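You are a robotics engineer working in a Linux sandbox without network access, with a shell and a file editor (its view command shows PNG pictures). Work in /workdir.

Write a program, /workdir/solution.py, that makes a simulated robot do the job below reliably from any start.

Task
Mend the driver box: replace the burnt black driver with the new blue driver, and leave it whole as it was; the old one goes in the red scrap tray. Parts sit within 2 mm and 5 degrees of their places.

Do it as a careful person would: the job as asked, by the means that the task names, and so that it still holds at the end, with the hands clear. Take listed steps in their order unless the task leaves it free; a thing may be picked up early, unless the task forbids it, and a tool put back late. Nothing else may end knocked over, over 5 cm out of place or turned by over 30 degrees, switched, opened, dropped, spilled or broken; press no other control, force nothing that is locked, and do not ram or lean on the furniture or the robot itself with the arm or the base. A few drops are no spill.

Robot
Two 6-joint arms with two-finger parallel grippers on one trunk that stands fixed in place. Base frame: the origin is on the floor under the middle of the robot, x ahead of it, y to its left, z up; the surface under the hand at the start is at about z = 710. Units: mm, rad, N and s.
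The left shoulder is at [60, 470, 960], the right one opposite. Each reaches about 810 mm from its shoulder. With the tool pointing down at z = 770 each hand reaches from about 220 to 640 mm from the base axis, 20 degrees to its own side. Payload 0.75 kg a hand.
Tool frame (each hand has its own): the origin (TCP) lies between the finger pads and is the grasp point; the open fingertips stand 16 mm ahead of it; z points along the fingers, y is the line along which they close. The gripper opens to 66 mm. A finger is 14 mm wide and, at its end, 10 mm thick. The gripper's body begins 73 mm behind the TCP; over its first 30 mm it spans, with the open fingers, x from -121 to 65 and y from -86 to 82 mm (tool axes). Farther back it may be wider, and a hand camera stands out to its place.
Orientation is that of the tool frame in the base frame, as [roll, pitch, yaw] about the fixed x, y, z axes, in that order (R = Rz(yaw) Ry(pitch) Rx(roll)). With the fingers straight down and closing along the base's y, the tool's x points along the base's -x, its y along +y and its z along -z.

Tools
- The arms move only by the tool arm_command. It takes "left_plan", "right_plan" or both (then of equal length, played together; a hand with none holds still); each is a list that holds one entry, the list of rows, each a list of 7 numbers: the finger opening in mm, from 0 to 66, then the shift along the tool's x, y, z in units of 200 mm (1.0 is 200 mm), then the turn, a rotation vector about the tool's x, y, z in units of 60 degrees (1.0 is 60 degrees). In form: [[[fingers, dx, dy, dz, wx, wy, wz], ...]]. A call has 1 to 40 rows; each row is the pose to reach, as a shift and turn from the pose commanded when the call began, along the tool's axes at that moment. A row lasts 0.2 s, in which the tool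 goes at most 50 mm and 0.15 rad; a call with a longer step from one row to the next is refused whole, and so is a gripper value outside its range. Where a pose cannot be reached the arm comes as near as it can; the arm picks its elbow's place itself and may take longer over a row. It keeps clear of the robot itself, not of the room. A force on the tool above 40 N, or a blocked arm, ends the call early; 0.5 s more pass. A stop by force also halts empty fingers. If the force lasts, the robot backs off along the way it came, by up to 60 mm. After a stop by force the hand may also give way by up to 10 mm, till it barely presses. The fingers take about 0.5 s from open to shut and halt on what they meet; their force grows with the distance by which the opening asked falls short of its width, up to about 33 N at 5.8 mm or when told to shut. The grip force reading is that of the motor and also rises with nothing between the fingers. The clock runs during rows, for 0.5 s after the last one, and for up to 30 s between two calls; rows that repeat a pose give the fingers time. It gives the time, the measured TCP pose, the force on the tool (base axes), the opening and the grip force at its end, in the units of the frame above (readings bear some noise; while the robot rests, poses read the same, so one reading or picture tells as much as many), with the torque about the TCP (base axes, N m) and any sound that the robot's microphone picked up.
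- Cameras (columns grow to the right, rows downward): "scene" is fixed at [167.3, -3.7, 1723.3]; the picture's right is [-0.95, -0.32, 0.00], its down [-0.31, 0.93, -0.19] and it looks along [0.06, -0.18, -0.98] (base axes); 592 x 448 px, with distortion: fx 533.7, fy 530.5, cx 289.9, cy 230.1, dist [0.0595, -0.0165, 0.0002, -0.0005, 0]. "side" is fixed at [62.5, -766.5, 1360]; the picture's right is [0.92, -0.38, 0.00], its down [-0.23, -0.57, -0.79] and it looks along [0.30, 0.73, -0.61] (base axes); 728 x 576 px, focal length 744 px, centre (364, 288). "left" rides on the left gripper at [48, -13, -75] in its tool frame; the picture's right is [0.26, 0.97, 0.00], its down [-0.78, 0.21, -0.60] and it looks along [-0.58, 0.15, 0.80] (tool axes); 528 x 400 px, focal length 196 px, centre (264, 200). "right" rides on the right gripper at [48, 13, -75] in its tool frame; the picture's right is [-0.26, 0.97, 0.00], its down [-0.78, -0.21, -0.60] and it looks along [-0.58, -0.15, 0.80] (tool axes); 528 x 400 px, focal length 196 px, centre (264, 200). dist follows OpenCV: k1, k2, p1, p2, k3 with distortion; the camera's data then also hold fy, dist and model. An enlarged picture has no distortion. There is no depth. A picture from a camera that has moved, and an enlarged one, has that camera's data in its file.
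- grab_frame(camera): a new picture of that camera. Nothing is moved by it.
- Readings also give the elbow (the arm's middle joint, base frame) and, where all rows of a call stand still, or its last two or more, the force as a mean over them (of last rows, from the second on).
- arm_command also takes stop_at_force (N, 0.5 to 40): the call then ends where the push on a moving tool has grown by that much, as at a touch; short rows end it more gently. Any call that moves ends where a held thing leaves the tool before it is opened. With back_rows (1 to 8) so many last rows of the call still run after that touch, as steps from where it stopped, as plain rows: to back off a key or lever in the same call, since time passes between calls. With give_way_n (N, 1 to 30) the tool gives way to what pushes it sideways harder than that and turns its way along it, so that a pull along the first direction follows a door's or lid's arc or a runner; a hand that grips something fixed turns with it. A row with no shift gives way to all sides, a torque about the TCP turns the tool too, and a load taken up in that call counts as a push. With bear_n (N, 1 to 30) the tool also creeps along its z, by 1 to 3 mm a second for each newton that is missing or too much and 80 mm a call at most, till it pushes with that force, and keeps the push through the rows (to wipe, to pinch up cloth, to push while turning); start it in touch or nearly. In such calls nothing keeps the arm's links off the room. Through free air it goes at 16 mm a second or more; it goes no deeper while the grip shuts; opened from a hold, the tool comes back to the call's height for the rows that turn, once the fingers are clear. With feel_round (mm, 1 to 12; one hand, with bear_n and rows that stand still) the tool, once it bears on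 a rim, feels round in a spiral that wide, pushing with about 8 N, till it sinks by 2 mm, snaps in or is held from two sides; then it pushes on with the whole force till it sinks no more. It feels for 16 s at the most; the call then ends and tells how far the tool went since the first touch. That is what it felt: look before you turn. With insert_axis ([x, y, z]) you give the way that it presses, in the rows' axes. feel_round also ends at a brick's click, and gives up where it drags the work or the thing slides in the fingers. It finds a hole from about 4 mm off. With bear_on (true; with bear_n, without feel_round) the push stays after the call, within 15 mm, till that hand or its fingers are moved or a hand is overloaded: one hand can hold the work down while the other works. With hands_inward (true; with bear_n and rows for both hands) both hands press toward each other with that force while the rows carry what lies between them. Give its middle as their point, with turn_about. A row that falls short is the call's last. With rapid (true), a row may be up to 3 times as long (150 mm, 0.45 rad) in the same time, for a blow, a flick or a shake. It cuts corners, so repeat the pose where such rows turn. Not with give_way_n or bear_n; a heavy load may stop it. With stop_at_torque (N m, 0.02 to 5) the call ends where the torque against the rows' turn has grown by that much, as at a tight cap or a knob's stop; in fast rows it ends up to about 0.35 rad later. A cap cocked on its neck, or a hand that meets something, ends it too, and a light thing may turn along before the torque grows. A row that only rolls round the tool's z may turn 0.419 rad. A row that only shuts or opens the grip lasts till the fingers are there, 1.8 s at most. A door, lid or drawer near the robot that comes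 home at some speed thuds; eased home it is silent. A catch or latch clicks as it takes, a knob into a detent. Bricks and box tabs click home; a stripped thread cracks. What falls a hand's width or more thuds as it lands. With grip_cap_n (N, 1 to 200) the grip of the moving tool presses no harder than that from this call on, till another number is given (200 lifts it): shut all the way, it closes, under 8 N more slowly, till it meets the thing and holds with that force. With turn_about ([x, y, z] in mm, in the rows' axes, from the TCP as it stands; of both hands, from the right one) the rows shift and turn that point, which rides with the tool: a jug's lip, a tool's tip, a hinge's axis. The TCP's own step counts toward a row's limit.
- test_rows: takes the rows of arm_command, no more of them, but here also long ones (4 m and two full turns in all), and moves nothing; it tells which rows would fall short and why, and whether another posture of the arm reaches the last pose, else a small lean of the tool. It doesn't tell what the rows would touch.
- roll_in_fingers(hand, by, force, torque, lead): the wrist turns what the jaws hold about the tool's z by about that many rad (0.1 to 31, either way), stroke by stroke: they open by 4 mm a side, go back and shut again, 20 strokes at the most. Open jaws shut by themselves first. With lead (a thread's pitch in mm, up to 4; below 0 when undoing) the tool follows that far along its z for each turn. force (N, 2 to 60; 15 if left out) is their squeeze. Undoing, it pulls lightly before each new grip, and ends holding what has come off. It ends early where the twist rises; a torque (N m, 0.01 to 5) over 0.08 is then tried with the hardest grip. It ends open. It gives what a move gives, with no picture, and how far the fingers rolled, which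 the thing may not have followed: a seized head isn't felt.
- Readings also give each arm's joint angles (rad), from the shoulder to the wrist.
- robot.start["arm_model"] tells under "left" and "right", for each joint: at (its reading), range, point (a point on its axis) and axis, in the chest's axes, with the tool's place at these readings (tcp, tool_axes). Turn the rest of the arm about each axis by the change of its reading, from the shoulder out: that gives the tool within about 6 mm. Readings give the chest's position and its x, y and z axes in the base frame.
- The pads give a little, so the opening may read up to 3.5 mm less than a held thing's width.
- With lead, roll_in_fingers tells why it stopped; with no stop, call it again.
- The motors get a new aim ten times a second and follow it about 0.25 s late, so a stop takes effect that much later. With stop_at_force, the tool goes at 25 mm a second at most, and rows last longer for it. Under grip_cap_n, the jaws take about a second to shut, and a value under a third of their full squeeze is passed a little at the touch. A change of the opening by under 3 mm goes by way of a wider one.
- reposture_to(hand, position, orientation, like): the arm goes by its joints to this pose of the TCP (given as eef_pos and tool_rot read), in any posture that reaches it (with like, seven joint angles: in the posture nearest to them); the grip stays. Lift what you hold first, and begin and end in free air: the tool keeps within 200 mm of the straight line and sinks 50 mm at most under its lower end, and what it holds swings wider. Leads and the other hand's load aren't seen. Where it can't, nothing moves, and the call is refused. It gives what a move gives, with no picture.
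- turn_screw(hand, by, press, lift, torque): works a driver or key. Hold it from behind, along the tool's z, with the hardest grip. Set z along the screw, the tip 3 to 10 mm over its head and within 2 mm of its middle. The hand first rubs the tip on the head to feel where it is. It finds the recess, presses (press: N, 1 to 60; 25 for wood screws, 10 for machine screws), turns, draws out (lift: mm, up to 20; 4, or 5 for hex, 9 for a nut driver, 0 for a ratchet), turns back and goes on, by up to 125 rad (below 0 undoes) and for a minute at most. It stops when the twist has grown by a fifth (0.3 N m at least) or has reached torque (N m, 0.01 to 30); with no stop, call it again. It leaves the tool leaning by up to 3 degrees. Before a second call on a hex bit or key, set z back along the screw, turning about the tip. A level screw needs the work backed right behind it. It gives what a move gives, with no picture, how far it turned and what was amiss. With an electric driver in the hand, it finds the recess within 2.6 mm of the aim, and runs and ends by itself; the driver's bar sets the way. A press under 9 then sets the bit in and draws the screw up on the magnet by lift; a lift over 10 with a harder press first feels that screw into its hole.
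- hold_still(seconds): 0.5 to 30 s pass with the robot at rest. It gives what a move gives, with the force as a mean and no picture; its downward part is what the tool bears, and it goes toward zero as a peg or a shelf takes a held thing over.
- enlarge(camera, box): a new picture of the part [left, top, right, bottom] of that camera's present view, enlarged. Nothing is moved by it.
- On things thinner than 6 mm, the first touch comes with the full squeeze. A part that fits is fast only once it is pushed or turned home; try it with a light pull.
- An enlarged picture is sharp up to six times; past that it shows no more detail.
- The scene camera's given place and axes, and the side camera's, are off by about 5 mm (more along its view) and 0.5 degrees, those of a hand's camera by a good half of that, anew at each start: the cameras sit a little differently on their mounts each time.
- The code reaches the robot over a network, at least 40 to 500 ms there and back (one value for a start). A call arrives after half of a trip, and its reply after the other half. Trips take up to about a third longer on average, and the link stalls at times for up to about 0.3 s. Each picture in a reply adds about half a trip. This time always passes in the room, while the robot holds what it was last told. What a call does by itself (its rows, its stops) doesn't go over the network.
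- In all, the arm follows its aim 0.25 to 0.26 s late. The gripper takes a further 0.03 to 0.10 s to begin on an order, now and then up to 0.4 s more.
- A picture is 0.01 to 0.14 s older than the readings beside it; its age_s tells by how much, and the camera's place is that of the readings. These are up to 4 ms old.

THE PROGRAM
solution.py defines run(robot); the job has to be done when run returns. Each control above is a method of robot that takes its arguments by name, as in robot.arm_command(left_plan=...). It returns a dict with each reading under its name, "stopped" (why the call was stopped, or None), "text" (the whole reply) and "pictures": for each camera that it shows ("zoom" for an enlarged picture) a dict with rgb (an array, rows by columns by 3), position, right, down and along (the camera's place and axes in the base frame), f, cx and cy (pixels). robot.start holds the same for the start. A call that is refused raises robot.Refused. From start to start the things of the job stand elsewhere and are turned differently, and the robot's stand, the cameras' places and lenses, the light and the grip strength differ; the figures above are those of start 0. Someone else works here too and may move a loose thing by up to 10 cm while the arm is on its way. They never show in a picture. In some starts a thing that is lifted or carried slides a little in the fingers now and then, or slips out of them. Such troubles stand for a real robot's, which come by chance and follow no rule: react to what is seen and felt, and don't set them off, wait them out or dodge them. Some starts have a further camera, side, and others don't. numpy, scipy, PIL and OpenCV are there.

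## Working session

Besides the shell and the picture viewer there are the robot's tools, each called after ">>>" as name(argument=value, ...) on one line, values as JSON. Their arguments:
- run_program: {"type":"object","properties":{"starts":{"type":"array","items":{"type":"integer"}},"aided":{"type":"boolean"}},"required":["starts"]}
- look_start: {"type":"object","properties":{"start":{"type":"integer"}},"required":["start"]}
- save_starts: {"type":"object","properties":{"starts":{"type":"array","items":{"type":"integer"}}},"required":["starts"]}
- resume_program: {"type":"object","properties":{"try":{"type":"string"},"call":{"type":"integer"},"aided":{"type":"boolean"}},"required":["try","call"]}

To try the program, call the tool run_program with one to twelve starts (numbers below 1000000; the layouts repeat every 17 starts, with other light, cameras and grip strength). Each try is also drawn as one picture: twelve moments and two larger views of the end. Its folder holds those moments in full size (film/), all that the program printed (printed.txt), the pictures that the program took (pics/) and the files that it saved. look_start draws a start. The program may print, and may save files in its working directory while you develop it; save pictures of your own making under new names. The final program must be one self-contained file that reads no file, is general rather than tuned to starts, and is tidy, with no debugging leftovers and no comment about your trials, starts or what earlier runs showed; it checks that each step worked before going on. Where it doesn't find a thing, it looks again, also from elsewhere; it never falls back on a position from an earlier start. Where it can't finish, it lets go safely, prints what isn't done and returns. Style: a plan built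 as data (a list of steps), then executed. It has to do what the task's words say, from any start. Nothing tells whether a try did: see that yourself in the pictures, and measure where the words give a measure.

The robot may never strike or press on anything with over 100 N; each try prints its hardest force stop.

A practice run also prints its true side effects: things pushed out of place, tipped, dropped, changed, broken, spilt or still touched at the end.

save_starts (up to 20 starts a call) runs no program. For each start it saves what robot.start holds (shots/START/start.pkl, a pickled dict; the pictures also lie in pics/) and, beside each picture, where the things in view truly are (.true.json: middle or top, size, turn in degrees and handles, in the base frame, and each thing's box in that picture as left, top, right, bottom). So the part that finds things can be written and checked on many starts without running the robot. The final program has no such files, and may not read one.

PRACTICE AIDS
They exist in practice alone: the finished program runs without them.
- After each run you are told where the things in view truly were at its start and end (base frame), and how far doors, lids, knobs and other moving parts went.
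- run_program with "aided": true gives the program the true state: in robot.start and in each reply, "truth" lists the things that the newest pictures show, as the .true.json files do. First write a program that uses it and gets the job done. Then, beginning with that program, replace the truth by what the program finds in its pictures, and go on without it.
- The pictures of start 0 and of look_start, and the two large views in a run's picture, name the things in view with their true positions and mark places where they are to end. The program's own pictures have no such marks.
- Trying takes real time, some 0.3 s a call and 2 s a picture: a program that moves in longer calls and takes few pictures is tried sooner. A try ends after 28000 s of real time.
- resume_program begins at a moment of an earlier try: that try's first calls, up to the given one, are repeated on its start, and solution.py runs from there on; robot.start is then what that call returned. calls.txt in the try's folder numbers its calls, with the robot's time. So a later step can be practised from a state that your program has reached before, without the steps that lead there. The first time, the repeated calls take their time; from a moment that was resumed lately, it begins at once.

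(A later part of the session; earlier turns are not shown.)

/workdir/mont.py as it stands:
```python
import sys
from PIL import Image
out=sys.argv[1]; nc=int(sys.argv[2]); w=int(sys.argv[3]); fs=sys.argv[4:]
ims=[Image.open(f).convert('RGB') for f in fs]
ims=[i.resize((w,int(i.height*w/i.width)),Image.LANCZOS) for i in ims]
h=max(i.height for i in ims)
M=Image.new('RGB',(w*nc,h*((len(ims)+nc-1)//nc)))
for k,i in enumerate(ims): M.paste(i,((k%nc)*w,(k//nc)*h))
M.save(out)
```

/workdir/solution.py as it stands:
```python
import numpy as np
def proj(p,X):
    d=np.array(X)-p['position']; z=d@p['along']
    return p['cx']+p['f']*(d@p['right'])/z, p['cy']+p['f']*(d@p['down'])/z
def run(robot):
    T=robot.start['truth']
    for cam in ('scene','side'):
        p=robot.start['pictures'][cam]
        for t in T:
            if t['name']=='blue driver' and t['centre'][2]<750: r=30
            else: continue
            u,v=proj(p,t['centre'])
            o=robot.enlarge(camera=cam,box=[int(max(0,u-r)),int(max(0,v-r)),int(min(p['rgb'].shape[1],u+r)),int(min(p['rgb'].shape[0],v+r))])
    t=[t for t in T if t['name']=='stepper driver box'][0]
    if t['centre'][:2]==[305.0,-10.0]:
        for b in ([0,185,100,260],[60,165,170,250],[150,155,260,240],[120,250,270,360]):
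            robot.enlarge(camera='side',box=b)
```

```bash
cd /workdir; python3 mont.py /tmp/m.png 3 600 runs/004_start4/pics/00[1-6]_zoom.png;  python3 mont.py /tmp/m2.png 3 600 runs/004_start{6,23,0}/pics/001_zoom.png runs/004_start{6,23,0}/pics/002_zoom.png
```

```text
(no output)
```

View /tmp/m.png

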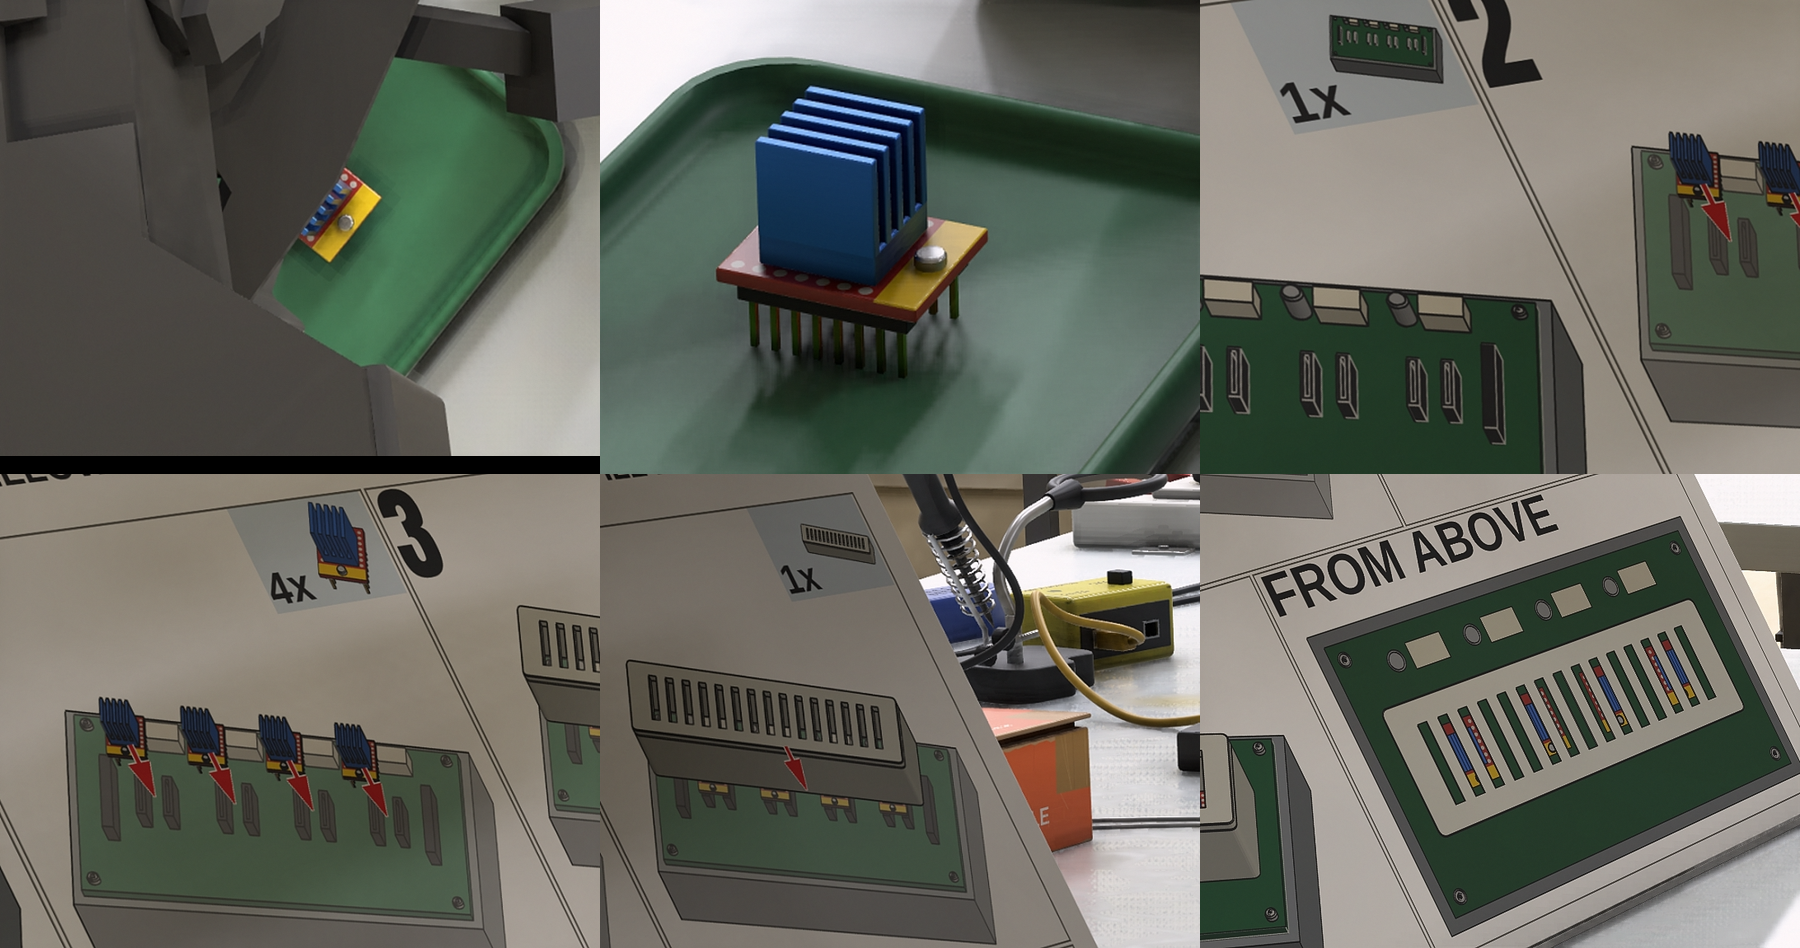

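View /tmp/m2.png

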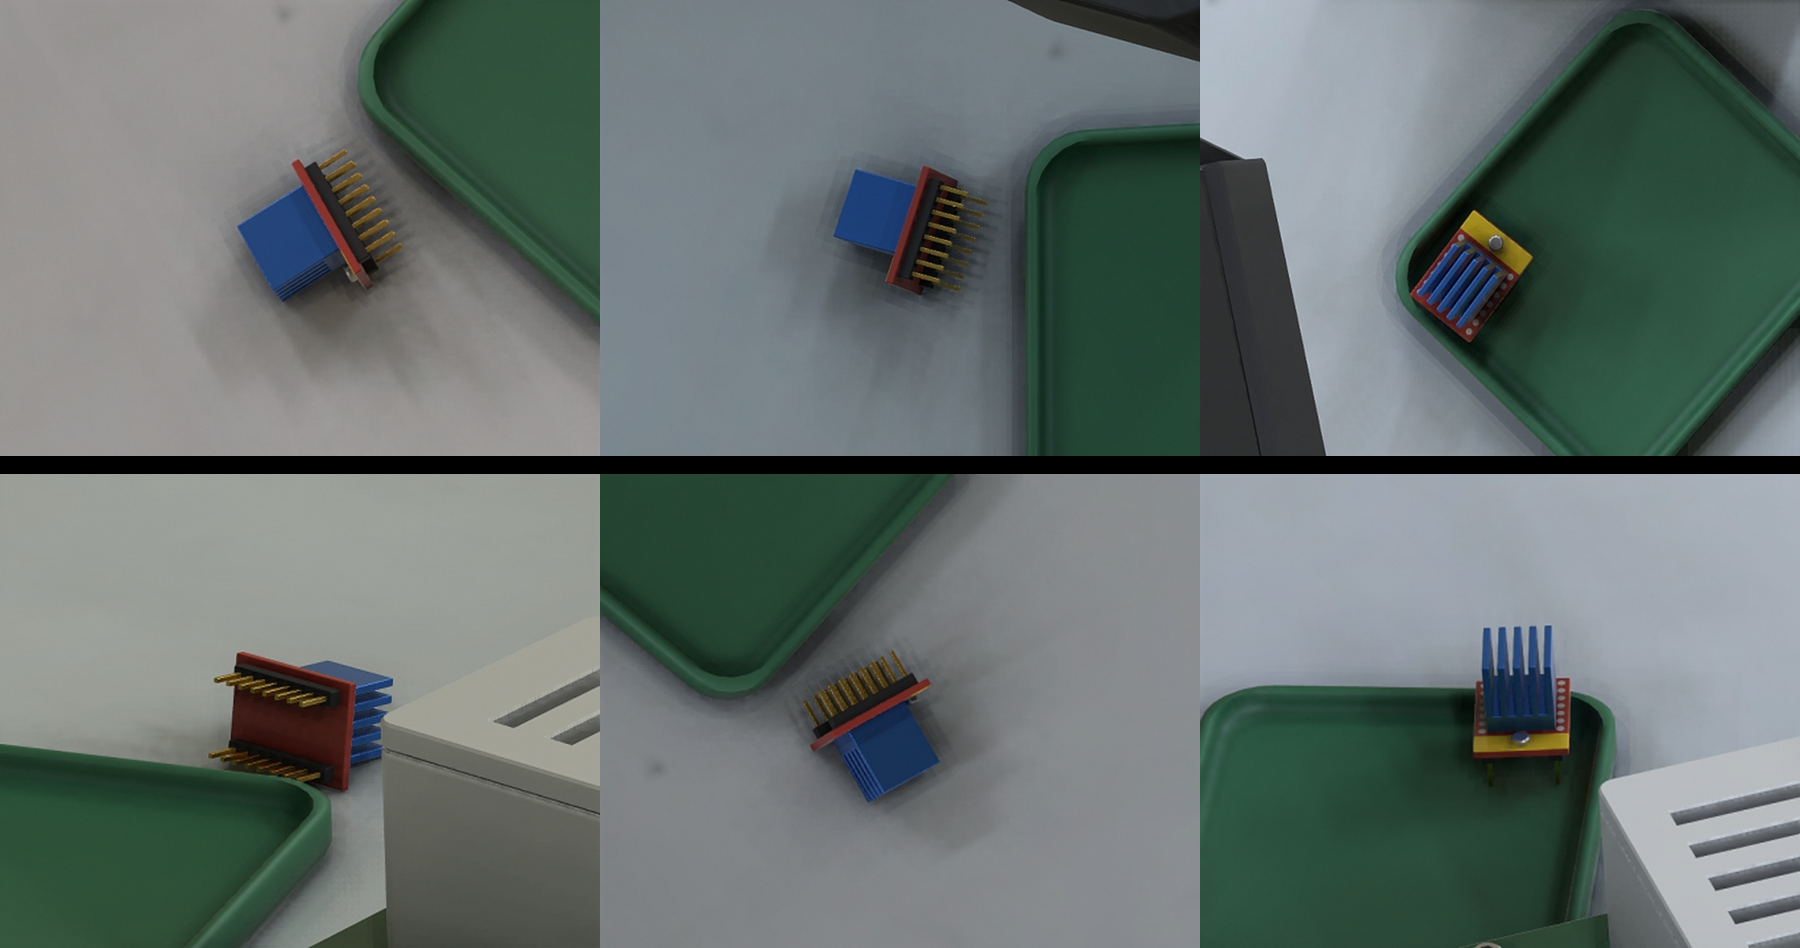

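```bash
cd /workdir; mkdir -p exp; cat > exp/lib0.py <<'E'
import numpy as np, pickle, cv2
from scipy.spatial.transform import Rotation as Rot
np.set_printoptions(precision=2,suppress=True,linewidth=200)
def rv(v): return Rot.from_rotvec(v).as_matrix()
def lg(R): return Rot.from_matrix(R).as_rotvec()
R0=np.diag([-1.,1,-1])
def down(yaw,tilt=0): return rv([0,0,np.radians(yaw)])@R0@rv([0,np.radians(-tilt),0])
def proj(p,X):
    d=np.array(X)-p['position']; z=d@p['along']
    return p['cx']+p['f']*(d@p['right'])/z, p['cy']+p['f']*(d@p['down'])/z
LOG=[]
class Arm:
    def __init__(s,robot,side):
        s.r=robot; s.side=side; s.take(robot.start); s.pc=s.p.copy(); s.Rc=s.R.copy(); s.g=66 if s.w>60 else 0
    def take(s,o):
        k=s.side
        s.o=o; s.p=np.array(o[k+'_eef_pos']); s.R=Rot.from_euler('xyz',o[k+'_tool_rot']).as_matrix()
        s.F=np.array(o[k+'_ft_force']); s.w=o[k+'_grip_width']; s.q=np.array(o[k+'_joint angles'])
    def path(s,poses,g=None,**kw):
        if g is not None: s.g=g
        rows=[[s.g,*(s.Rc.T@(p-s.pc)/200),*(lg(s.Rc.T@R)/np.radians(60))] for p,R in poses]
        o=s.r.arm_command(**{s.side+'_plan':[[list(map(float,r)) for r in rows]]},**kw)
        s.take(o); s.pc,s.Rc=np.array(poses[-1][0],float),poses[-1][1]
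        return o
    def go(s,p,R=None,g=None,step=30,hold=0,**kw):
        p=np.array(p,float); R=s.Rc if R is None else R
        w=lg(s.Rc.T@R); n=int(max(1,np.ceil(np.linalg.norm(p-s.pc)/step),np.ceil(np.linalg.norm(w)/0.13)))
        return s.path([(s.pc+(p-s.pc)*i/n,s.Rc@rv(w*i/n)) for i in range(1,n+1)]+[(p,R)]*hold,g,**kw)
    def rel(s,d,**kw): return s.go(s.pc+np.array(d),**kw)
    def show(s,tag=''):
        o=s.o
        print(tag,'t',o['time_s'],'p',s.p,'p-pc',s.p-s.pc,'dR',np.degrees(lg(s.R@s.Rc.T)),'F',s.F,'w',s.w,'gf',o[s.side+'_grip_force'],o['stopped'] or '',[l for l in o['text'].split('\n') if 'sound' in l.lower() or 'hear' in l.lower()] or '')
def keep(tag,o,arm=None):
    LOG.append(dict(tag=tag,o=o,pc=None if arm is None else arm.pc.copy(),Rc=None if arm is None else arm.Rc.copy()))
def dump(): pickle.dump(LOG,open('log.pkl','wb'))
def zoom(robot,cam,p,X,r):
    u,v=proj(p,X); H,W=p['rgb'].shape[:2]; ry=r*H/W
    u=np.clip(u,r,W-r); v=np.clip(v,ry,H-ry)
    return robot.enlarge(camera=cam,box=[int(u-r),int(v-ry),int(u+r),int(v+ry)])
def thing(o,name): return [t for t in o['truth'] if t['name']==name and 'centre' in t]
E
cat > exp/e1.py <<'E'
def run(robot):
    L=Arm(robot,'left'); A=Arm(robot,'right')
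    h=np.array(thing(robot.start,'white slotted hood')[0]['centre'])
    o=L.go([330,330,1000]); L.show('park'); print(o['text']); print(list(o), list(o['pictures']))
    o=A.go([330,-380,1000]); A.show('park')
    for cam in ('scene','side'):
        keep(cam,zoom(robot,cam,robot.start['pictures'][cam],h,100))
    o=A.go([h[0],h[1],860],down(90)); A.show('above'); keep('above',o,A)
    o=A.go([h[0],h[1],820],down(90)); A.show('above'); keep('above',o,A)
    for i in range(3):
        o=A.rel(np.array([h[0],h[1],820])-A.p); A.show('fix'); keep('fix',o,A)
    o=A.rel([0,0,-40],step=10,stop_at_force=12); A.show('down'); keep('down',o,A)
    o=A.rel([0,0,0],g=0); A.show('grip'); keep('grip',o,A); print(o['text'])
    for i in range(14):
        o=A.rel([0,0,4]); A.show('pull'); keep('pull',o,A)
        if 'truth' in o: print([ (t['name'][:5],t['centre'],t['tilt']) for t in o['truth'] if t['name'][:5] in('white','stepp')])
    o=A.rel([0,0,50]); A.show('up'); keep('up',o,A)
    o=A.go([330,-380,900]); A.show('park')
    for cam in ('scene','side'):
        keep(cam,zoom(robot,cam,robot.start['pictures'][cam],h,100))
        keep(cam,zoom(robot,cam,robot.start['pictures'][cam],h+[0,-30,-10],50))
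    dump()
E
cat exp/lib0.py exp/e1.py > solution.py
```

```text
(no output)
```

>>> run_program(starts=[7], aided=true)

```text
start 7: the program ran to its end; ended at 32 s after 31 calls; force stops 0; side effects: db hood is still touched; picture: runs/005_start7/film.png
truly, at the start (base frame, mm): blue driver middle [405.0, -3.0, 768.0], turned -90.0 degrees; blue driver middle [405.0, -41.0, 768.0], turned -90.0 degrees; blue driver middle [491.0, -83.0, 722.0], turned 146.0 degrees; blue driver middle [405.0, -117.0, 768.0], turned -90.0 degrees; white slotted hood middle [405.0, -60.0, 770.0], turned -90.0 degrees; burnt black driver middle [405.0, -79.0, 768.0], turned -90.0 degrees; red scrap tray top [355.0, -260.0, 714.0], turned -90.0 degrees; green spares tray middle [355.0, 130.0, 714.0], turned -90.0 degrees; red scrap tray middle [355.0, -260.0, 722.0], turned -90.0 degrees; stepper driver box middle [405.0, -60.0, 736.0], turned -90.0 degrees; leaflet middle [631.0, -68.0, 843.0], turned -89.0 degrees
truly, at the end (base frame, mm): blue driver middle [402.0, -6.0, 768.0], turned -90.0 degrees; blue driver middle [402.0, -44.0, 768.0], turned -90.0 degrees; blue driver middle [491.0, -83.0, 722.0], turned 146.0 degrees; blue driver middle [402.0, -120.0, 768.0], turned -90.0 degrees; white slotted hood middle [330.0, -378.0, 880.0], turned -90.0 degrees; burnt black driver middle [402.0, -82.0, 768.0], turned -90.0 degrees; red scrap tray top [355.0, -260.0, 714.0], turned -90.0 degrees; red scrap tray middle [355.0, -260.0, 722.0], turned -90.0 degrees; green spares tray middle [355.0, 130.0, 714.0], turned -90.0 degrees; stepper driver box middle [402.0, -63.0, 736.0], turned -90.0 degrees; leaflet middle [631.0, -68.0, 843.0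], turned -89.0 degrees
0.    0.03  0.22] F [ 5.2  8.2 -0.3] w 47.3 gf 32.8  
[('white', [405.0, -60.0, 770.0], 0), ('stepp', [405.0, -60.0, 736.0], 0)]
pull t 18.9 p [402.8 -58.2 782.1] p-pc [  0.2   1.3 -10.2] dR [-0.11  0.03  0.22] F [ 4.9  7.  -6.7] w 47.3 gf 32.8  
[('white', [405.0, -60.0, 770.0], 0), ('stepp', [405.0, -60.0, 736.0], 0)]
pull t 19.7 p [402.4 -58.7 782.4] p-pc [ -0.2   0.8 -13.9] dR [-0.29  0.21  0.22] F [ 5.1  7.  -6.6] w 47.3 gf 33.2  ['heard: pop']
[('white', [405.0, -61.0, 770.0], 0), ('stepp', [405.0, -60.0, 736.0], 0)]
pull t 20.6 p [402.  -59.1 784.3] p-pc [ -0.6   0.4 -16. ] dR [-0.52  0.38  0.22] F [ 5.4  8.6 -7.4] w 47.3 gf 33.1  
[('white', [404.0, -61.0, 772.0], 0), ('stepp', [405.0, -61.0, 736.0], 0)]
pull t 21.4 p [401.1 -60.  785.5] p-pc [ -1.5  -0.5 -18.8] dR [-0.8   0.61  0.21] F [ 6.5  9.6 -9.5] w 47.3 gf 32.5  
[('white', [403.0, -62.0, 773.0], 1), ('stepp', [404.0, -61.0, 736.0], 0)]
pull t 22.3 p [400.3 -60.5 787. ] p-pc [ -2.3  -1.  -21.3] dR [-0.98  0.72  0.27] F [  7.2   9.6 -10.2] w 47.3 gf 33.2  
[('white', [403.0, -62.0, 774.0], 1), ('stepp', [403.0, -62.0, 736.0], 0)]
pull t 23.1 p [399.4 -61.  789.6] p-pc [ -3.2  -1.5 -22.7] dR [-1.2   1.01 -0.02] F [ 6.4  9.7 -9.9] w 47.3 gf 32.8  
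[('white', [402.0, -63.0, 777.0], 1), ('stepp', [402.0, -63.0, 736.0], 0)]
pull t 24.0 p [398.9 -61.7 797.9] p-pc [ -3.7  -2.2 -18.4] dR [-1.32  1.06  0.09] F [ 3.8  4.4 -3. ] w 47.3 gf 32.8  
[('white', [401.0, -64.0, 785.0], 2), ('stepp', [402.0, -63.0, 736.0], 0)]
pull t 24.9 p [398.4 -62.6 800.6] p-pc [ -4.2  -3.1 -19.7] dR [-1.49  1.18  0.09] F [ 2.5  2.6 -3.2] w 47.3 gf 32.4  
[('white', [400.0, -65.0, 788.0], 2), ('stepp', [402.0, -63.0, 736.0], 0)]
pull t 25.8 p [397.7 -63.4 803.8] p-pc [ -4.9  -3.9 -20.5] dR [-1.72  1.41  0.08] F [ 0.9  2.6 -3.8] w 47.3 gf 33.4  
[('white', [400.0, -66.0, 791.0], 2), ('stepp', [402.0, -63.0, 736.0], 0)]
pull t 26.6 p [398.5 -63.8 806.1] p-pc [ -4.1  -4.3 -22.2] dR [-1.83  1.52  0.08] F [-0.5  0.6 -3.1] w 47.3 gf 32.8  
[('white', [400.0, -66.0, 794.0], 2), ('stepp', [402.0, -63.0, 736.0], 0)]
pull t 27.5 p [398.2 -63.8 810.3] p-pc [ -4.4  -4.3 -22. ] dR [-1.83  1.52  0.08] F [ 1.   1.1 -4.5] w 47.3 gf 33.0  
[('white', [400.0, -66.0, 798.0], 2), ('stepp', [402.0, -63.0, 736.0], 0)]
up t 28.6 p [399.7 -62.3 860.4] p-pc [ -2.9  -2.8 -21.9] dR [-1.83  1.41  0.08] F [-0.5  0.1 -3.3] w 47.3 gf 33.2  
park t 31.4 p [ 330.3 -376.5  892.9] p-pc [ 0.3  3.5 -7.1] dR [0.05 0.89 0.33] F [ 4.   1.2 -0.7] w 47.3 gf 33.3
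```

```bash
cd /workdir; grep -v "^\[(" runs/005_start7/printed.txt | head -48 | cut -c1-260; ls runs/005_start7/pics | grep png | tr '\n' ' '
```

```text
park t 2.6 p [332.8 327.7 996.3] p-pc [ 2.8 -2.3 -3.7] dR [-0.29  0.29 -0.11] F [ 4.6 -2.5  0.6] w 66.1 gf 0.1  
time_s: 2.6
left_eef_pos: [332.8, 327.7, 996.3]
left_tool_rot: [3.136, -0.014, 3.138]
left_ft_force: [4.6, -2.5, 0.6]
left_wrist_torque: [-0.08, -0.11, 0.05]
left_grip_width: 66.1
left_grip_force: 0.1
left_joint angles: [0.478, -0.134, 0.0, 1.939, 0.003, 1.354, 0.475]
left_elbow: [77.3, 456.2, 1265.1]
right_eef_pos: [345.2, -235.4, 982.3]
right_tool_rot: [-3.138, -0.009, -3.142]
right_ft_force: [0.3, 1.1, 0.5]
right_wrist_torque: [-0.06, 0.02, -0.04]
right_grip_width: 66.1
right_grip_force: 0.0
right_joint angles: [0.688, 0.068, 0.0, 1.749, 0.002, 1.333, 0.686]
right_elbow: [121.7, -417.3, 1255.7]
left joints allow a turn about the tool's z of: [3.491, -2.443]
chest position: [0.2, 0.2, 960.1]
chest axes: [[1.0, 0.0, 0.0], [0.0, 1.0, 0.0], [0.0, 0.0, 1.0]]
['stopped', 'text', 'time_s', 'left_eef_pos', 'left_tool_rot', 'left_ft_force', 'left_wrist_torque', 'left_grip_width', 'left_grip_force', 'left_joint angles', 'left_elbow', 'right_eef_pos', 'right_tool_rot', 'right_ft_force', 'right_wrist_torque', 'right_grip
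park t 4.2 p [ 330.  -378.3  996.2] p-pc [ 0.   1.7 -3.8] dR [0.29 0.4  0.11] F [4.2 1.9 0. ] w 66.1 gf 0.0  
above t 7.9 p [404.4 -64.4 862.1] p-pc [-0.6 -4.4  2.1] dR [ 0.11 -0.38 -0.59] F [-5.4 -5.6 -0.3] w 66.1 gf 0.1  
above t 9.0 p [406.7 -61.  826.8] p-pc [ 1.7 -1.   6.8] dR [ 0.06 -0.32 -0.18] F [0.5 0.4 1.8] w 66.1 gf 0.1  
fix t 9.8 p [405.5 -59.8 818.7] p-pc [ 2.2 -0.8  5.5] dR [-0.   -0.21 -0.07] F [0.4 0.9 1.9] w 66.1 gf 0.0  
fix t 10.7 p [405.2 -59.7 818.2] p-pc [ 2.4 -0.5  3.7] dR [-0.   -0.21 -0.01] F [ 0.6 -0.3  1.7] w 66.1 gf 0.1  
fix t 11.5 p [404.8 -59.7 818.1] p-pc [ 2.2 -0.2  1.8] dR [-0.   -0.21 -0.01] F [-2.  -2.5  1.3] w 66.1 gf 0.1  
down t 13.8 p [405.4 -58.6 782.8] p-pc [2.8 0.9 6.5] dR [ 0.11 -0.21 -0.01] F [0.2 0.3 2. ] w 66.1 gf 0.1  
grip t 15.4 p [403.  -58.1 781.9] p-pc [0.4 1.4 5.6] dR [-0.    0.03  0.22] F [-1.4 -0.6  9.8] w 47.3 gf 32.7  
time_s: 15.4
left_eef_pos: [330.5, 329.9, 995.7]
left_tool_rot: [3.136, -0.019, 3.14]
left_ft_force: [2.2, -0.2, -0.4]
left_mean force: [2.49, -1.47, -0.29]
left_wrist_torque: [0.0, -0.03, 0.02]
left_grip_width: 66.1
left_grip_force: 0.1
left_joint angles: [0.476, -0.141, 0.0, 1.946, 0.003, 1.356, 0.473]
left_elbow: [75.3, 462.5, 1265.3]
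right_eef_pos: [403.0, -58.1, 781.9]
right_tool_rot: [3.141, 0.0, -1.567]
right_ft_force: [-1.4, -0.6, 9.8]
right_mean force: [-1.16, -1.04, 8.93]
right_wrist_torque: [-0.18, 0.43, 0.0]
right_grip_width: 47.3
right_grip_force: 32.7
right_joint angles: [0.876, 0.857, 0.0, 1.161, -0.002, 1.124, -0.698]
000_left.png 000_right.png 000_scene.png 000_side.png 003_zoom.png 004_zoom.png 033_zoom.png 034_zoom.png 035_zoom.png 036_zoom.png 
```

```bash
cd /workdir; python3 mont.py /tmp/m.png 2 900 runs/005_start7/pics/03[3-6]_zoom.png
```

```text
(no output)
```

View /tmp/m.png

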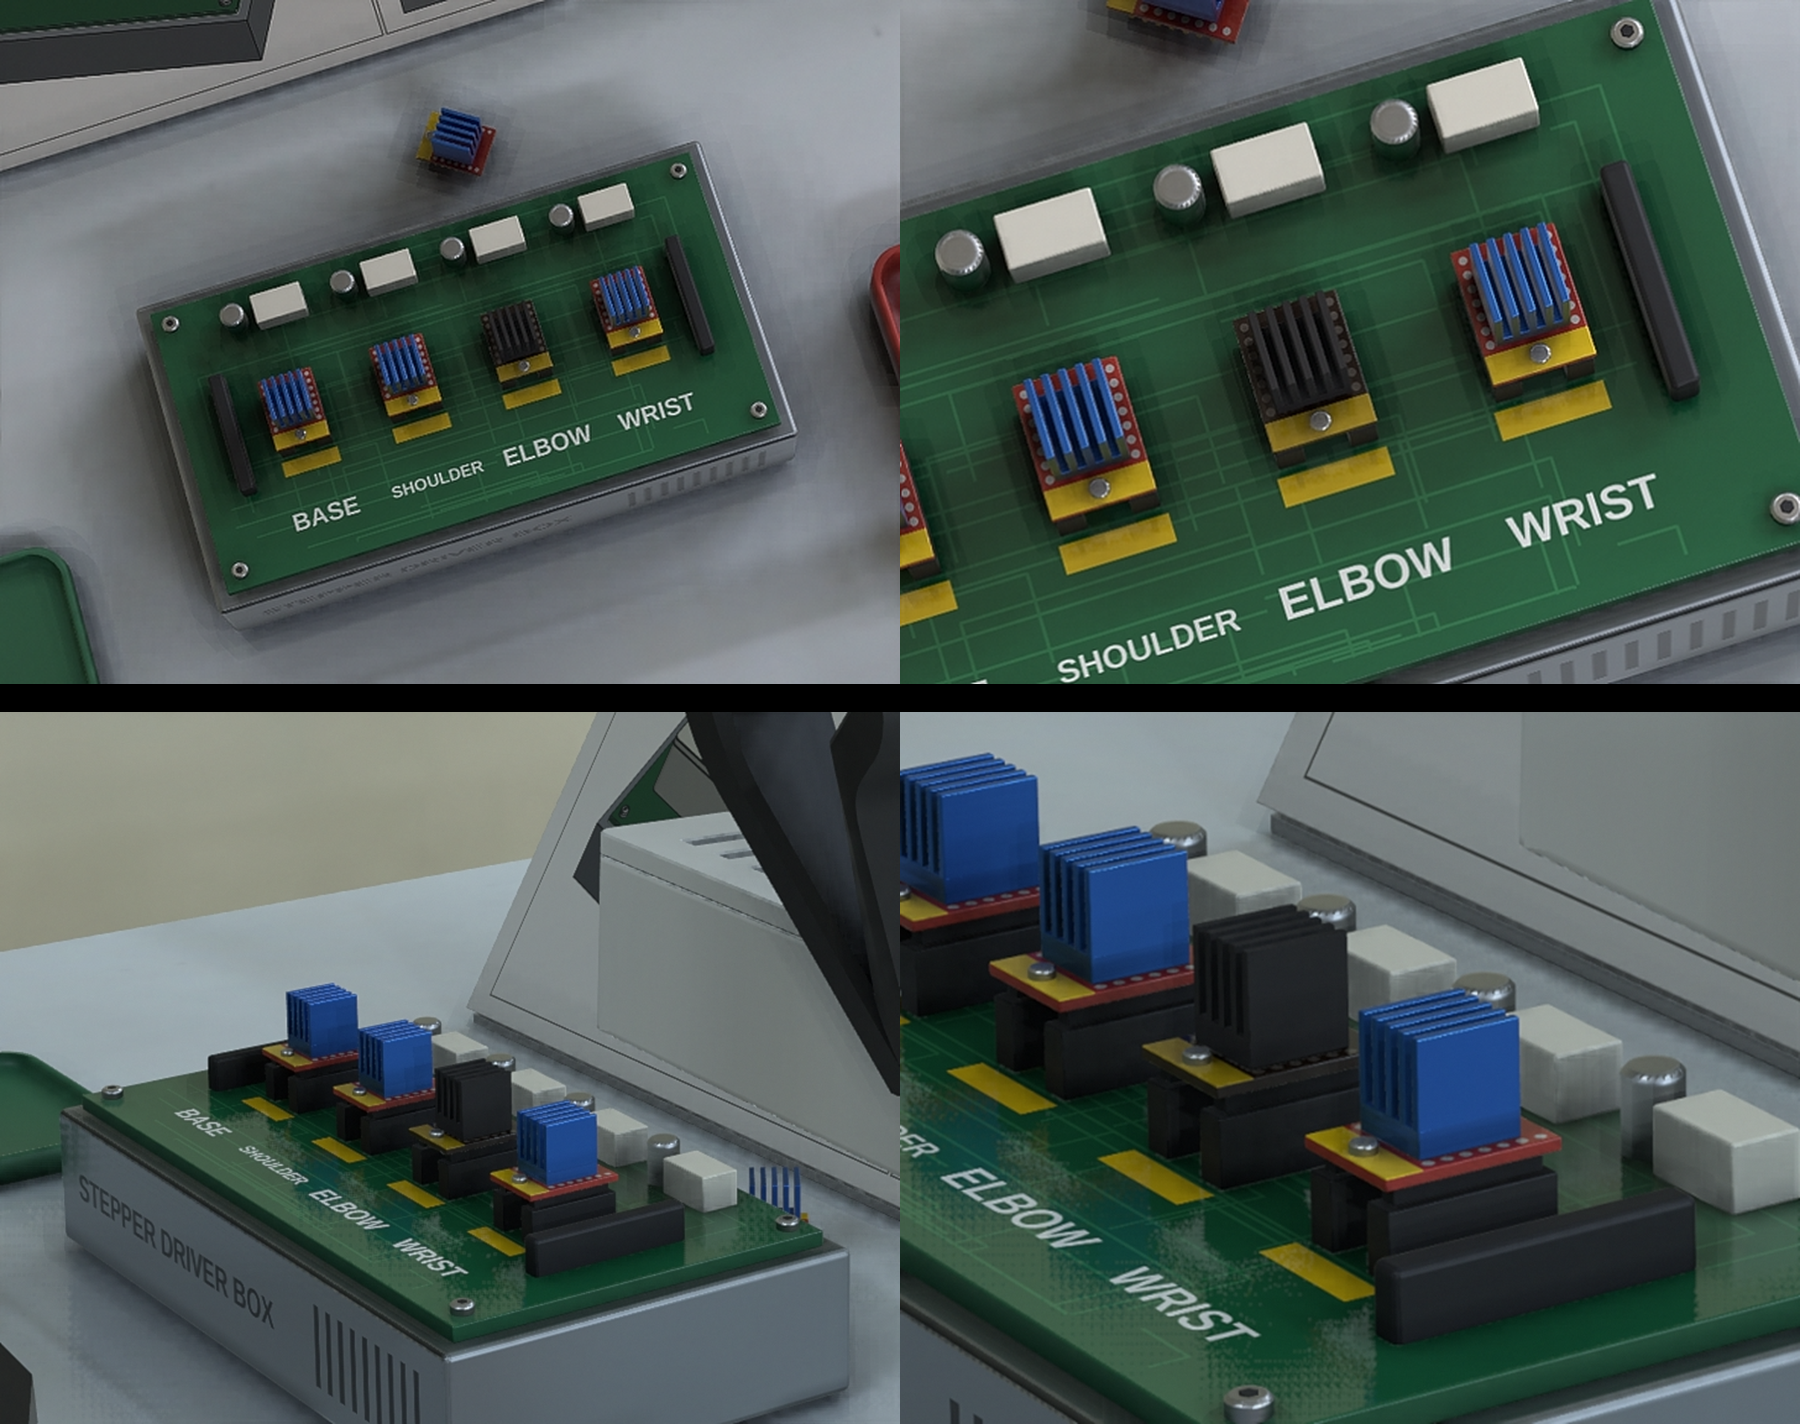

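```bash
cd /workdir; cat > exp/ortho.py <<'E'
import numpy as np, cv2, pickle, sys, json
def project(p,X):
    d=X-np.array(p['position']); z=d@np.array(p['along']); x=d@np.array(p['right'])/z; y=d@np.array(p['down'])/z
    if 'dist' in p:
        k1,k2,p1,p2,k3=p['dist']; r=x*x+y*y; s=1+k1*r+k2*r*r+k3*r**3
        x,y=x*s+2*p1*x*y+p2*(r+2*x*x),y*s+p1*(r+2*y*y)+2*p2*x*y
    return np.stack([p['cx']+p['f']*x,p['cy']+p.get('fy',p['f'])*y],-1)
def ortho(p,x0,x1,y0,y1,z,res):
    X,Y=np.meshgrid(np.arange(x1,x0,-res),np.arange(y1,y0,-res),indexing='ij')
    uv=project(p,np.stack([X,Y,X*0+z],-1)).astype(np.float32)
    return cv2.remap(p['rgb'],uv[...,0]-.5,uv[...,1]-.5,cv2.INTER_LINEAR)
if __name__=='__main__':
    ims=[]
    for s in (1,3,6,10,11,13,16,9,15):
        p=pickle.load(open(f'shots/{s}/start.pkl','rb'))['pictures']['scene']
        im=ortho(p,0,1000,-700,700,710,2.2).copy()
        for x in range(0,1000,100): cv2.line(im,(0,int((1000-x)/2.2)),(700,int((1000-x)/2.2)),(255,255,0) if x==200 else (120,120,255),1)
        for y in range(-700,700,100): cv2.line(im,(int((700-y)/2.2),0),(int((700-y)/2.2),500),(255,255,0) if y==0 else (120,120,255),1)
        cv2.putText(im,str(s),(5,25),0,1,(255,0,0),2); ims.append(im)
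    cv2.imwrite('/tmp/m.png',np.vstack([np.hstack(ims[i:i+3]) for i in (0,3,6)])[...,::-1])
E
python3 exp/ortho.py; python3 - <<'E'
import sys; sys.path.insert(0,'/workdir/exp')
import pickle,numpy as np
d=pickle.load(open('/workdir/shots/0/start.pkl','rb'))['pictures']
def ray(p,u,v): 
    r=p['along']+(u-p['cx'])/p['f']*p['right']+(v-p['cy'])/p['f']*p['down']; return p['position'],r
for cam,pts in (('scene',[(385,22),(247,447),(300,280)]),('side',[(207,232),(358,575)])):
  for uv in pts:
    o,r=ray(d[cam],*uv)
    print(cam,[(o+r*(z-o[2])/r[2]).round() for z in (780,810,830,850)])
E
```

```text
scene [array([ 183., -632.,  780.]), array([ 182., -612.,  810.]), array([ 182., -599.,  830.]), array([ 182., -585.,  850.])]
scene [array([177., 192., 780.]), array([177., 186., 810.]), array([176., 182., 830.]), array([176., 178., 850.])]
scene [array([ 181., -101.,  780.]), array([181., -98., 810.]), array([180., -96., 830.]), array([180., -93., 850.])]
side [array([191., 126., 780.]), array([185.,  80., 810.]), array([180.,  49., 830.]), array([176.,  19., 850.])]
side [array([ 191., -441.,  780.]), array([ 184., -458.,  810.]), array([ 180., -469.,  830.]), array([ 175., -481.,  850.])]
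```

View /tmp/m.png

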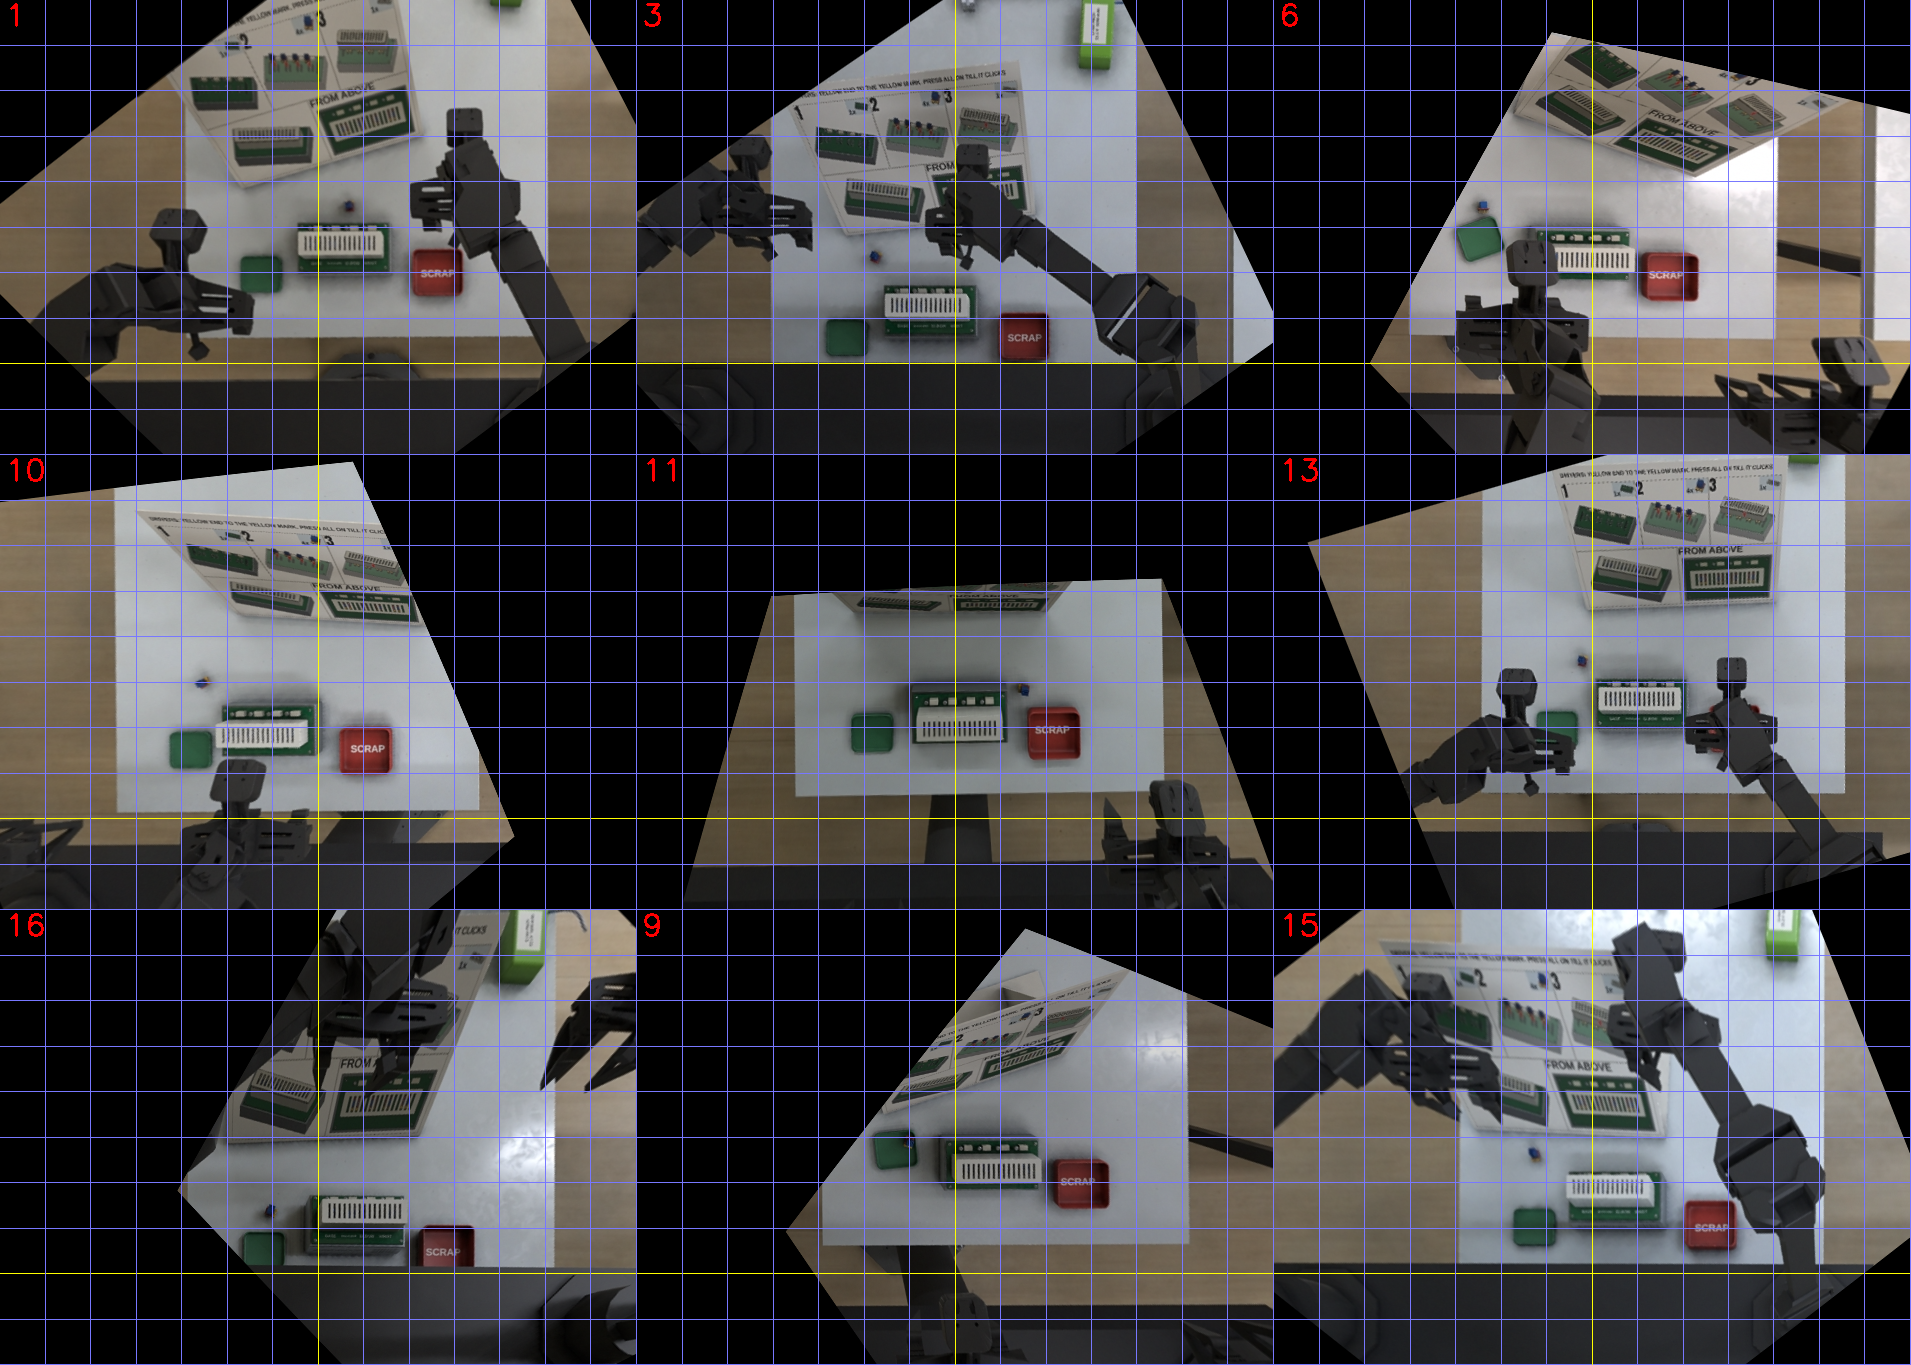

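```bash
cd /workdir; cat >> exp/lib0.py <<'E'
def shoot(robot,A,tag,pts=(),r=60):
    o=robot.grab_frame(camera=A.side); keep(tag,o,A); p=o['pictures'][A.side]
    for X in pts: keep(tag+'_z',zoom(robot,A.side,p,X,r),A)
    return o
def settle(A,p,R=None,n=2):
    A.go(p,R)
    for i in range(n): A.rel(np.array(p)-A.p)
E
cat > exp/e2.py <<'E'
def run(robot):
    A=Arm(robot,'right'); A.pc=np.array([330.,-380,900]); A.Rc=down(90); A.g=0
    A.go([460,-390,800]); shoot(robot,A,'held')
    A.go([460,-390,720],step=10,stop_at_force=6); A.show('set'); print(A.o['text'][:300])
    A.rel([0,0,0],g=66); A.show('open'); A.pc=A.p.copy()
    A.rel([0,0,120]); A.show('up'); shoot(robot,A,'hood')
    b=np.array([402.,-82,768])
    for i,(d,yaw,tilt) in enumerate([((0,0,120),0,0),((0,0,70),0,0),((-30,50,70),0,20),((0,-20,70),45,0),((0,0,70),90,0),((0,0,70),-50,10),((0,0,45),0,0)]):
        A.go(b+d,down(yaw,tilt),g=66 if i<6 else 30); A.show('view')
        shoot(robot,A,'view%d'%i,[b],90)
    settle(A,b+[0,0,35]); A.show('pre'); shoot(robot,A,'pre',[b],70)
    A.rel([0,0,-28],step=5,stop_at_force=8); A.show('down'); shoot(robot,A,'down',[b],70)
    A.rel([0,0,0],g=0); A.show('grip'); shoot(robot,A,'grip',[b],70)
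    for i in range(12):
        o=A.rel([0,0,4]); A.show('pull')
        print([ (t['name'][:5],t['centre'],t['tilt']) for t in o['truth'] if t['name'][:5] in('burnt','stepp')])
    shoot(robot,A,'out',[b],70)
    keep('side',zoom(robot,'side',robot.grab_frame(camera='side')['pictures']['side'],b+[0,0,10],60))
    dump()
E
cat exp/lib0.py exp/e2.py > solution.py
```

```text
(no output)
```

>>> resume_program(try="runs/005_start7", call=31, aided=true)

```text
start 7: the program ran to its end; ended at 79 s after 54 calls; force stops 0; side effects: db burnt is still touched; picture: runs/006_start7/film.png
truly, at the start (base frame, mm): blue driver middle [405.0, -3.0, 768.0], turned -90.0 degrees; blue driver middle [405.0, -41.0, 768.0], turned -90.0 degrees; blue driver middle [491.0, -83.0, 722.0], turned 146.0 degrees; blue driver middle [405.0, -117.0, 768.0], turned -90.0 degrees; white slotted hood middle [405.0, -60.0, 770.0], turned -90.0 degrees; burnt black driver middle [405.0, -79.0, 768.0], turned -90.0 degrees; red scrap tray top [355.0, -260.0, 714.0], turned -90.0 degrees; green spares tray middle [355.0, 130.0, 714.0], turned -90.0 degrees; red scrap tray middle [355.0, -260.0, 722.0], turned -90.0 degrees; stepper driver box middle [405.0, -60.0, 736.0], turned -90.0 degrees; leaflet middle [631.0, -68.0, 843.0], turned -89.0 degrees
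truly, at the end (base frame, mm): blue driver middle [400.0, -11.0, 768.0], turned -91.0 degrees; blue driver middle [400.0, -49.0, 768.0], turned -91.0 degrees; blue driver middle [491.0, -83.0, 722.0], turned 146.0 degrees; blue driver middle [399.0, -124.0, 767.0], turned -91.0 degrees; white slotted hood middle [459.0, -384.0, 727.0], turned -90.0 degrees; burnt black driver middle [397.0, -92.0, 797.0], turned -90.0 degrees; red scrap tray top [355.0, -260.0, 714.0], turned -90.0 degrees; stepper driver box middle [400.0, -68.0, 736.0], turned -91.0 degrees; red scrap tray middle [355.0, -260.0, 722.0], turned -90.0 degrees; leaflet middle [631.0, -68.0, 843.0], turned -89.0 degrees; green spares tray middle [355.0, 130.0, 714.0], turned -90.0 degrees
 by as much as was asked; the commanded pose now lies on the row's line, as far along as the tool got 
grip t 66.7 p [399.5 -77.3 781.5] p-pc [ 1.1  2.  15. ] dR [ 0.44 -0.4   0.09] F [4.7 8.3 1. ] w 11.8 gf 32.8  
pull t 68.0 p [399.5 -77.4 781.6] p-pc [ 1.1  1.9 11.1] dR [ 0.44 -0.4   0.09] F [ 7.2 10.9 -1. ] w 11.8 gf 32.8  
[('burnt', [403.0, -82.0, 767.0], 2), ('stepp', [403.0, -63.0, 736.0], 0)]
pull t 68.9 p [399.4 -77.5 781.7] p-pc [1.  1.8 7.2] dR [ 0.44 -0.4   0.09] F [ 8.2 11.3 -5.3] w 11.8 gf 33.2  
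[('burnt', [403.0, -82.0, 767.0], 1), ('stepp', [403.0, -63.0, 736.0], 0)]
pull t 69.9 p [398.8 -78.1 782.3] p-pc [0.4 1.2 3.8] dR [ 0.21 -0.23  0.21] F [ 9.3 12.8 -7.3] w 11.8 gf 32.8  
[('burnt', [402.0, -83.0, 768.0], 1), ('stepp', [402.0, -64.0, 736.0], 0)]
pull t 70.8 p [397.7 -79.5 783.2] p-pc [-0.7 -0.2  0.7] dR [-0.09  0.11  0.21] F [ 8.9 10.6 -8. ] w 11.8 gf 33.0  
[('burnt', [401.0, -84.0, 768.0], 2), ('stepp', [401.0, -65.0, 736.0], 0)]
pull t 71.6 p [396.8 -80.9 783.6] p-pc [-1.6 -1.6 -2.9] dR [-0.49  0.4   0.21] F [ 8.6 10.  -8.6] w 11.8 gf 32.8  
[('burnt', [400.0, -85.0, 769.0], 2), ('stepp', [400.0, -67.0, 736.0], 0)]
pull t 72.5 p [396.  -81.7 787.1] p-pc [-2.4 -2.4 -3.4] dR [-0.72  0.57  0.21] F [ 2.5  7.  -4.5] w 11.8 gf 32.8  
[('burnt', [399.0, -86.0, 773.0], 2), ('stepp', [400.0, -68.0, 736.0], 0)]
pull t 73.3 p [395.9 -84.  794.6] p-pc [-2.5 -4.7  0.1] dR [-1.01  0.69  0.1 ] F [ 4.2  5.2 -2.6] w 11.8 gf 32.6  ['heard: pop']
[('burnt', [399.0, -89.0, 780.0], 3), ('stepp', [400.0, -68.0, 736.0], 0)]
pull t 74.2 p [394.5 -85.5 796.1] p-pc [-3.9 -6.2 -2.4] dR [-1.52  1.09  0.11] F [ 0.8  1.  -3.3] w 11.8 gf 33.2  
[('burnt', [397.0, -91.0, 782.0], 3), ('stepp', [400.0, -68.0, 736.0], 0)]
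pull t 75.1 p [394.  -86.6 799.6] p-pc [-4.4 -7.3 -2.9] dR [-1.7   1.32  0.11] F [-0.3  0.2 -2.8] w 11.8 gf 33.2  
[('burnt', [397.0, -92.0, 785.0], 4), ('stepp', [400.0, -68.0, 736.0], 0)]
pull t 76.0 p [394.1 -86.9 803.3] p-pc [-4.3 -7.6 -3.2] dR [-1.7   1.32  0.11] F [ 0.2  1.1 -3.1] w 11.8 gf 33.4  
[('burnt', [397.0, -92.0, 789.0], 4), ('stepp', [400.0, -68.0, 736.0], 0)]
pull t 76.8 p [394. -87. 807.] p-pc [-4.4 -7.7 -3.5] dR [-1.7   1.32  0.11] F [ 0.3  1.3 -2.3] w 11.8 gf 33.2  
[('burnt', [397.0, -92.0, 793.0], 4), ('stepp', [400.0, -68.0, 736.0], 0)]
pull t 77.7 p [394.2 -86.7 810.6] p-pc [-4.2 -7.4 -3.9] dR [-1.7   1.32  0.11] F [-0.1  0.3 -3.1] w 11.8 gf 33.2  
[('burnt', [397.0, -92.0, 796.0], 4), ('stepp', [400.0, -68.0, 736.0], 0)]
```

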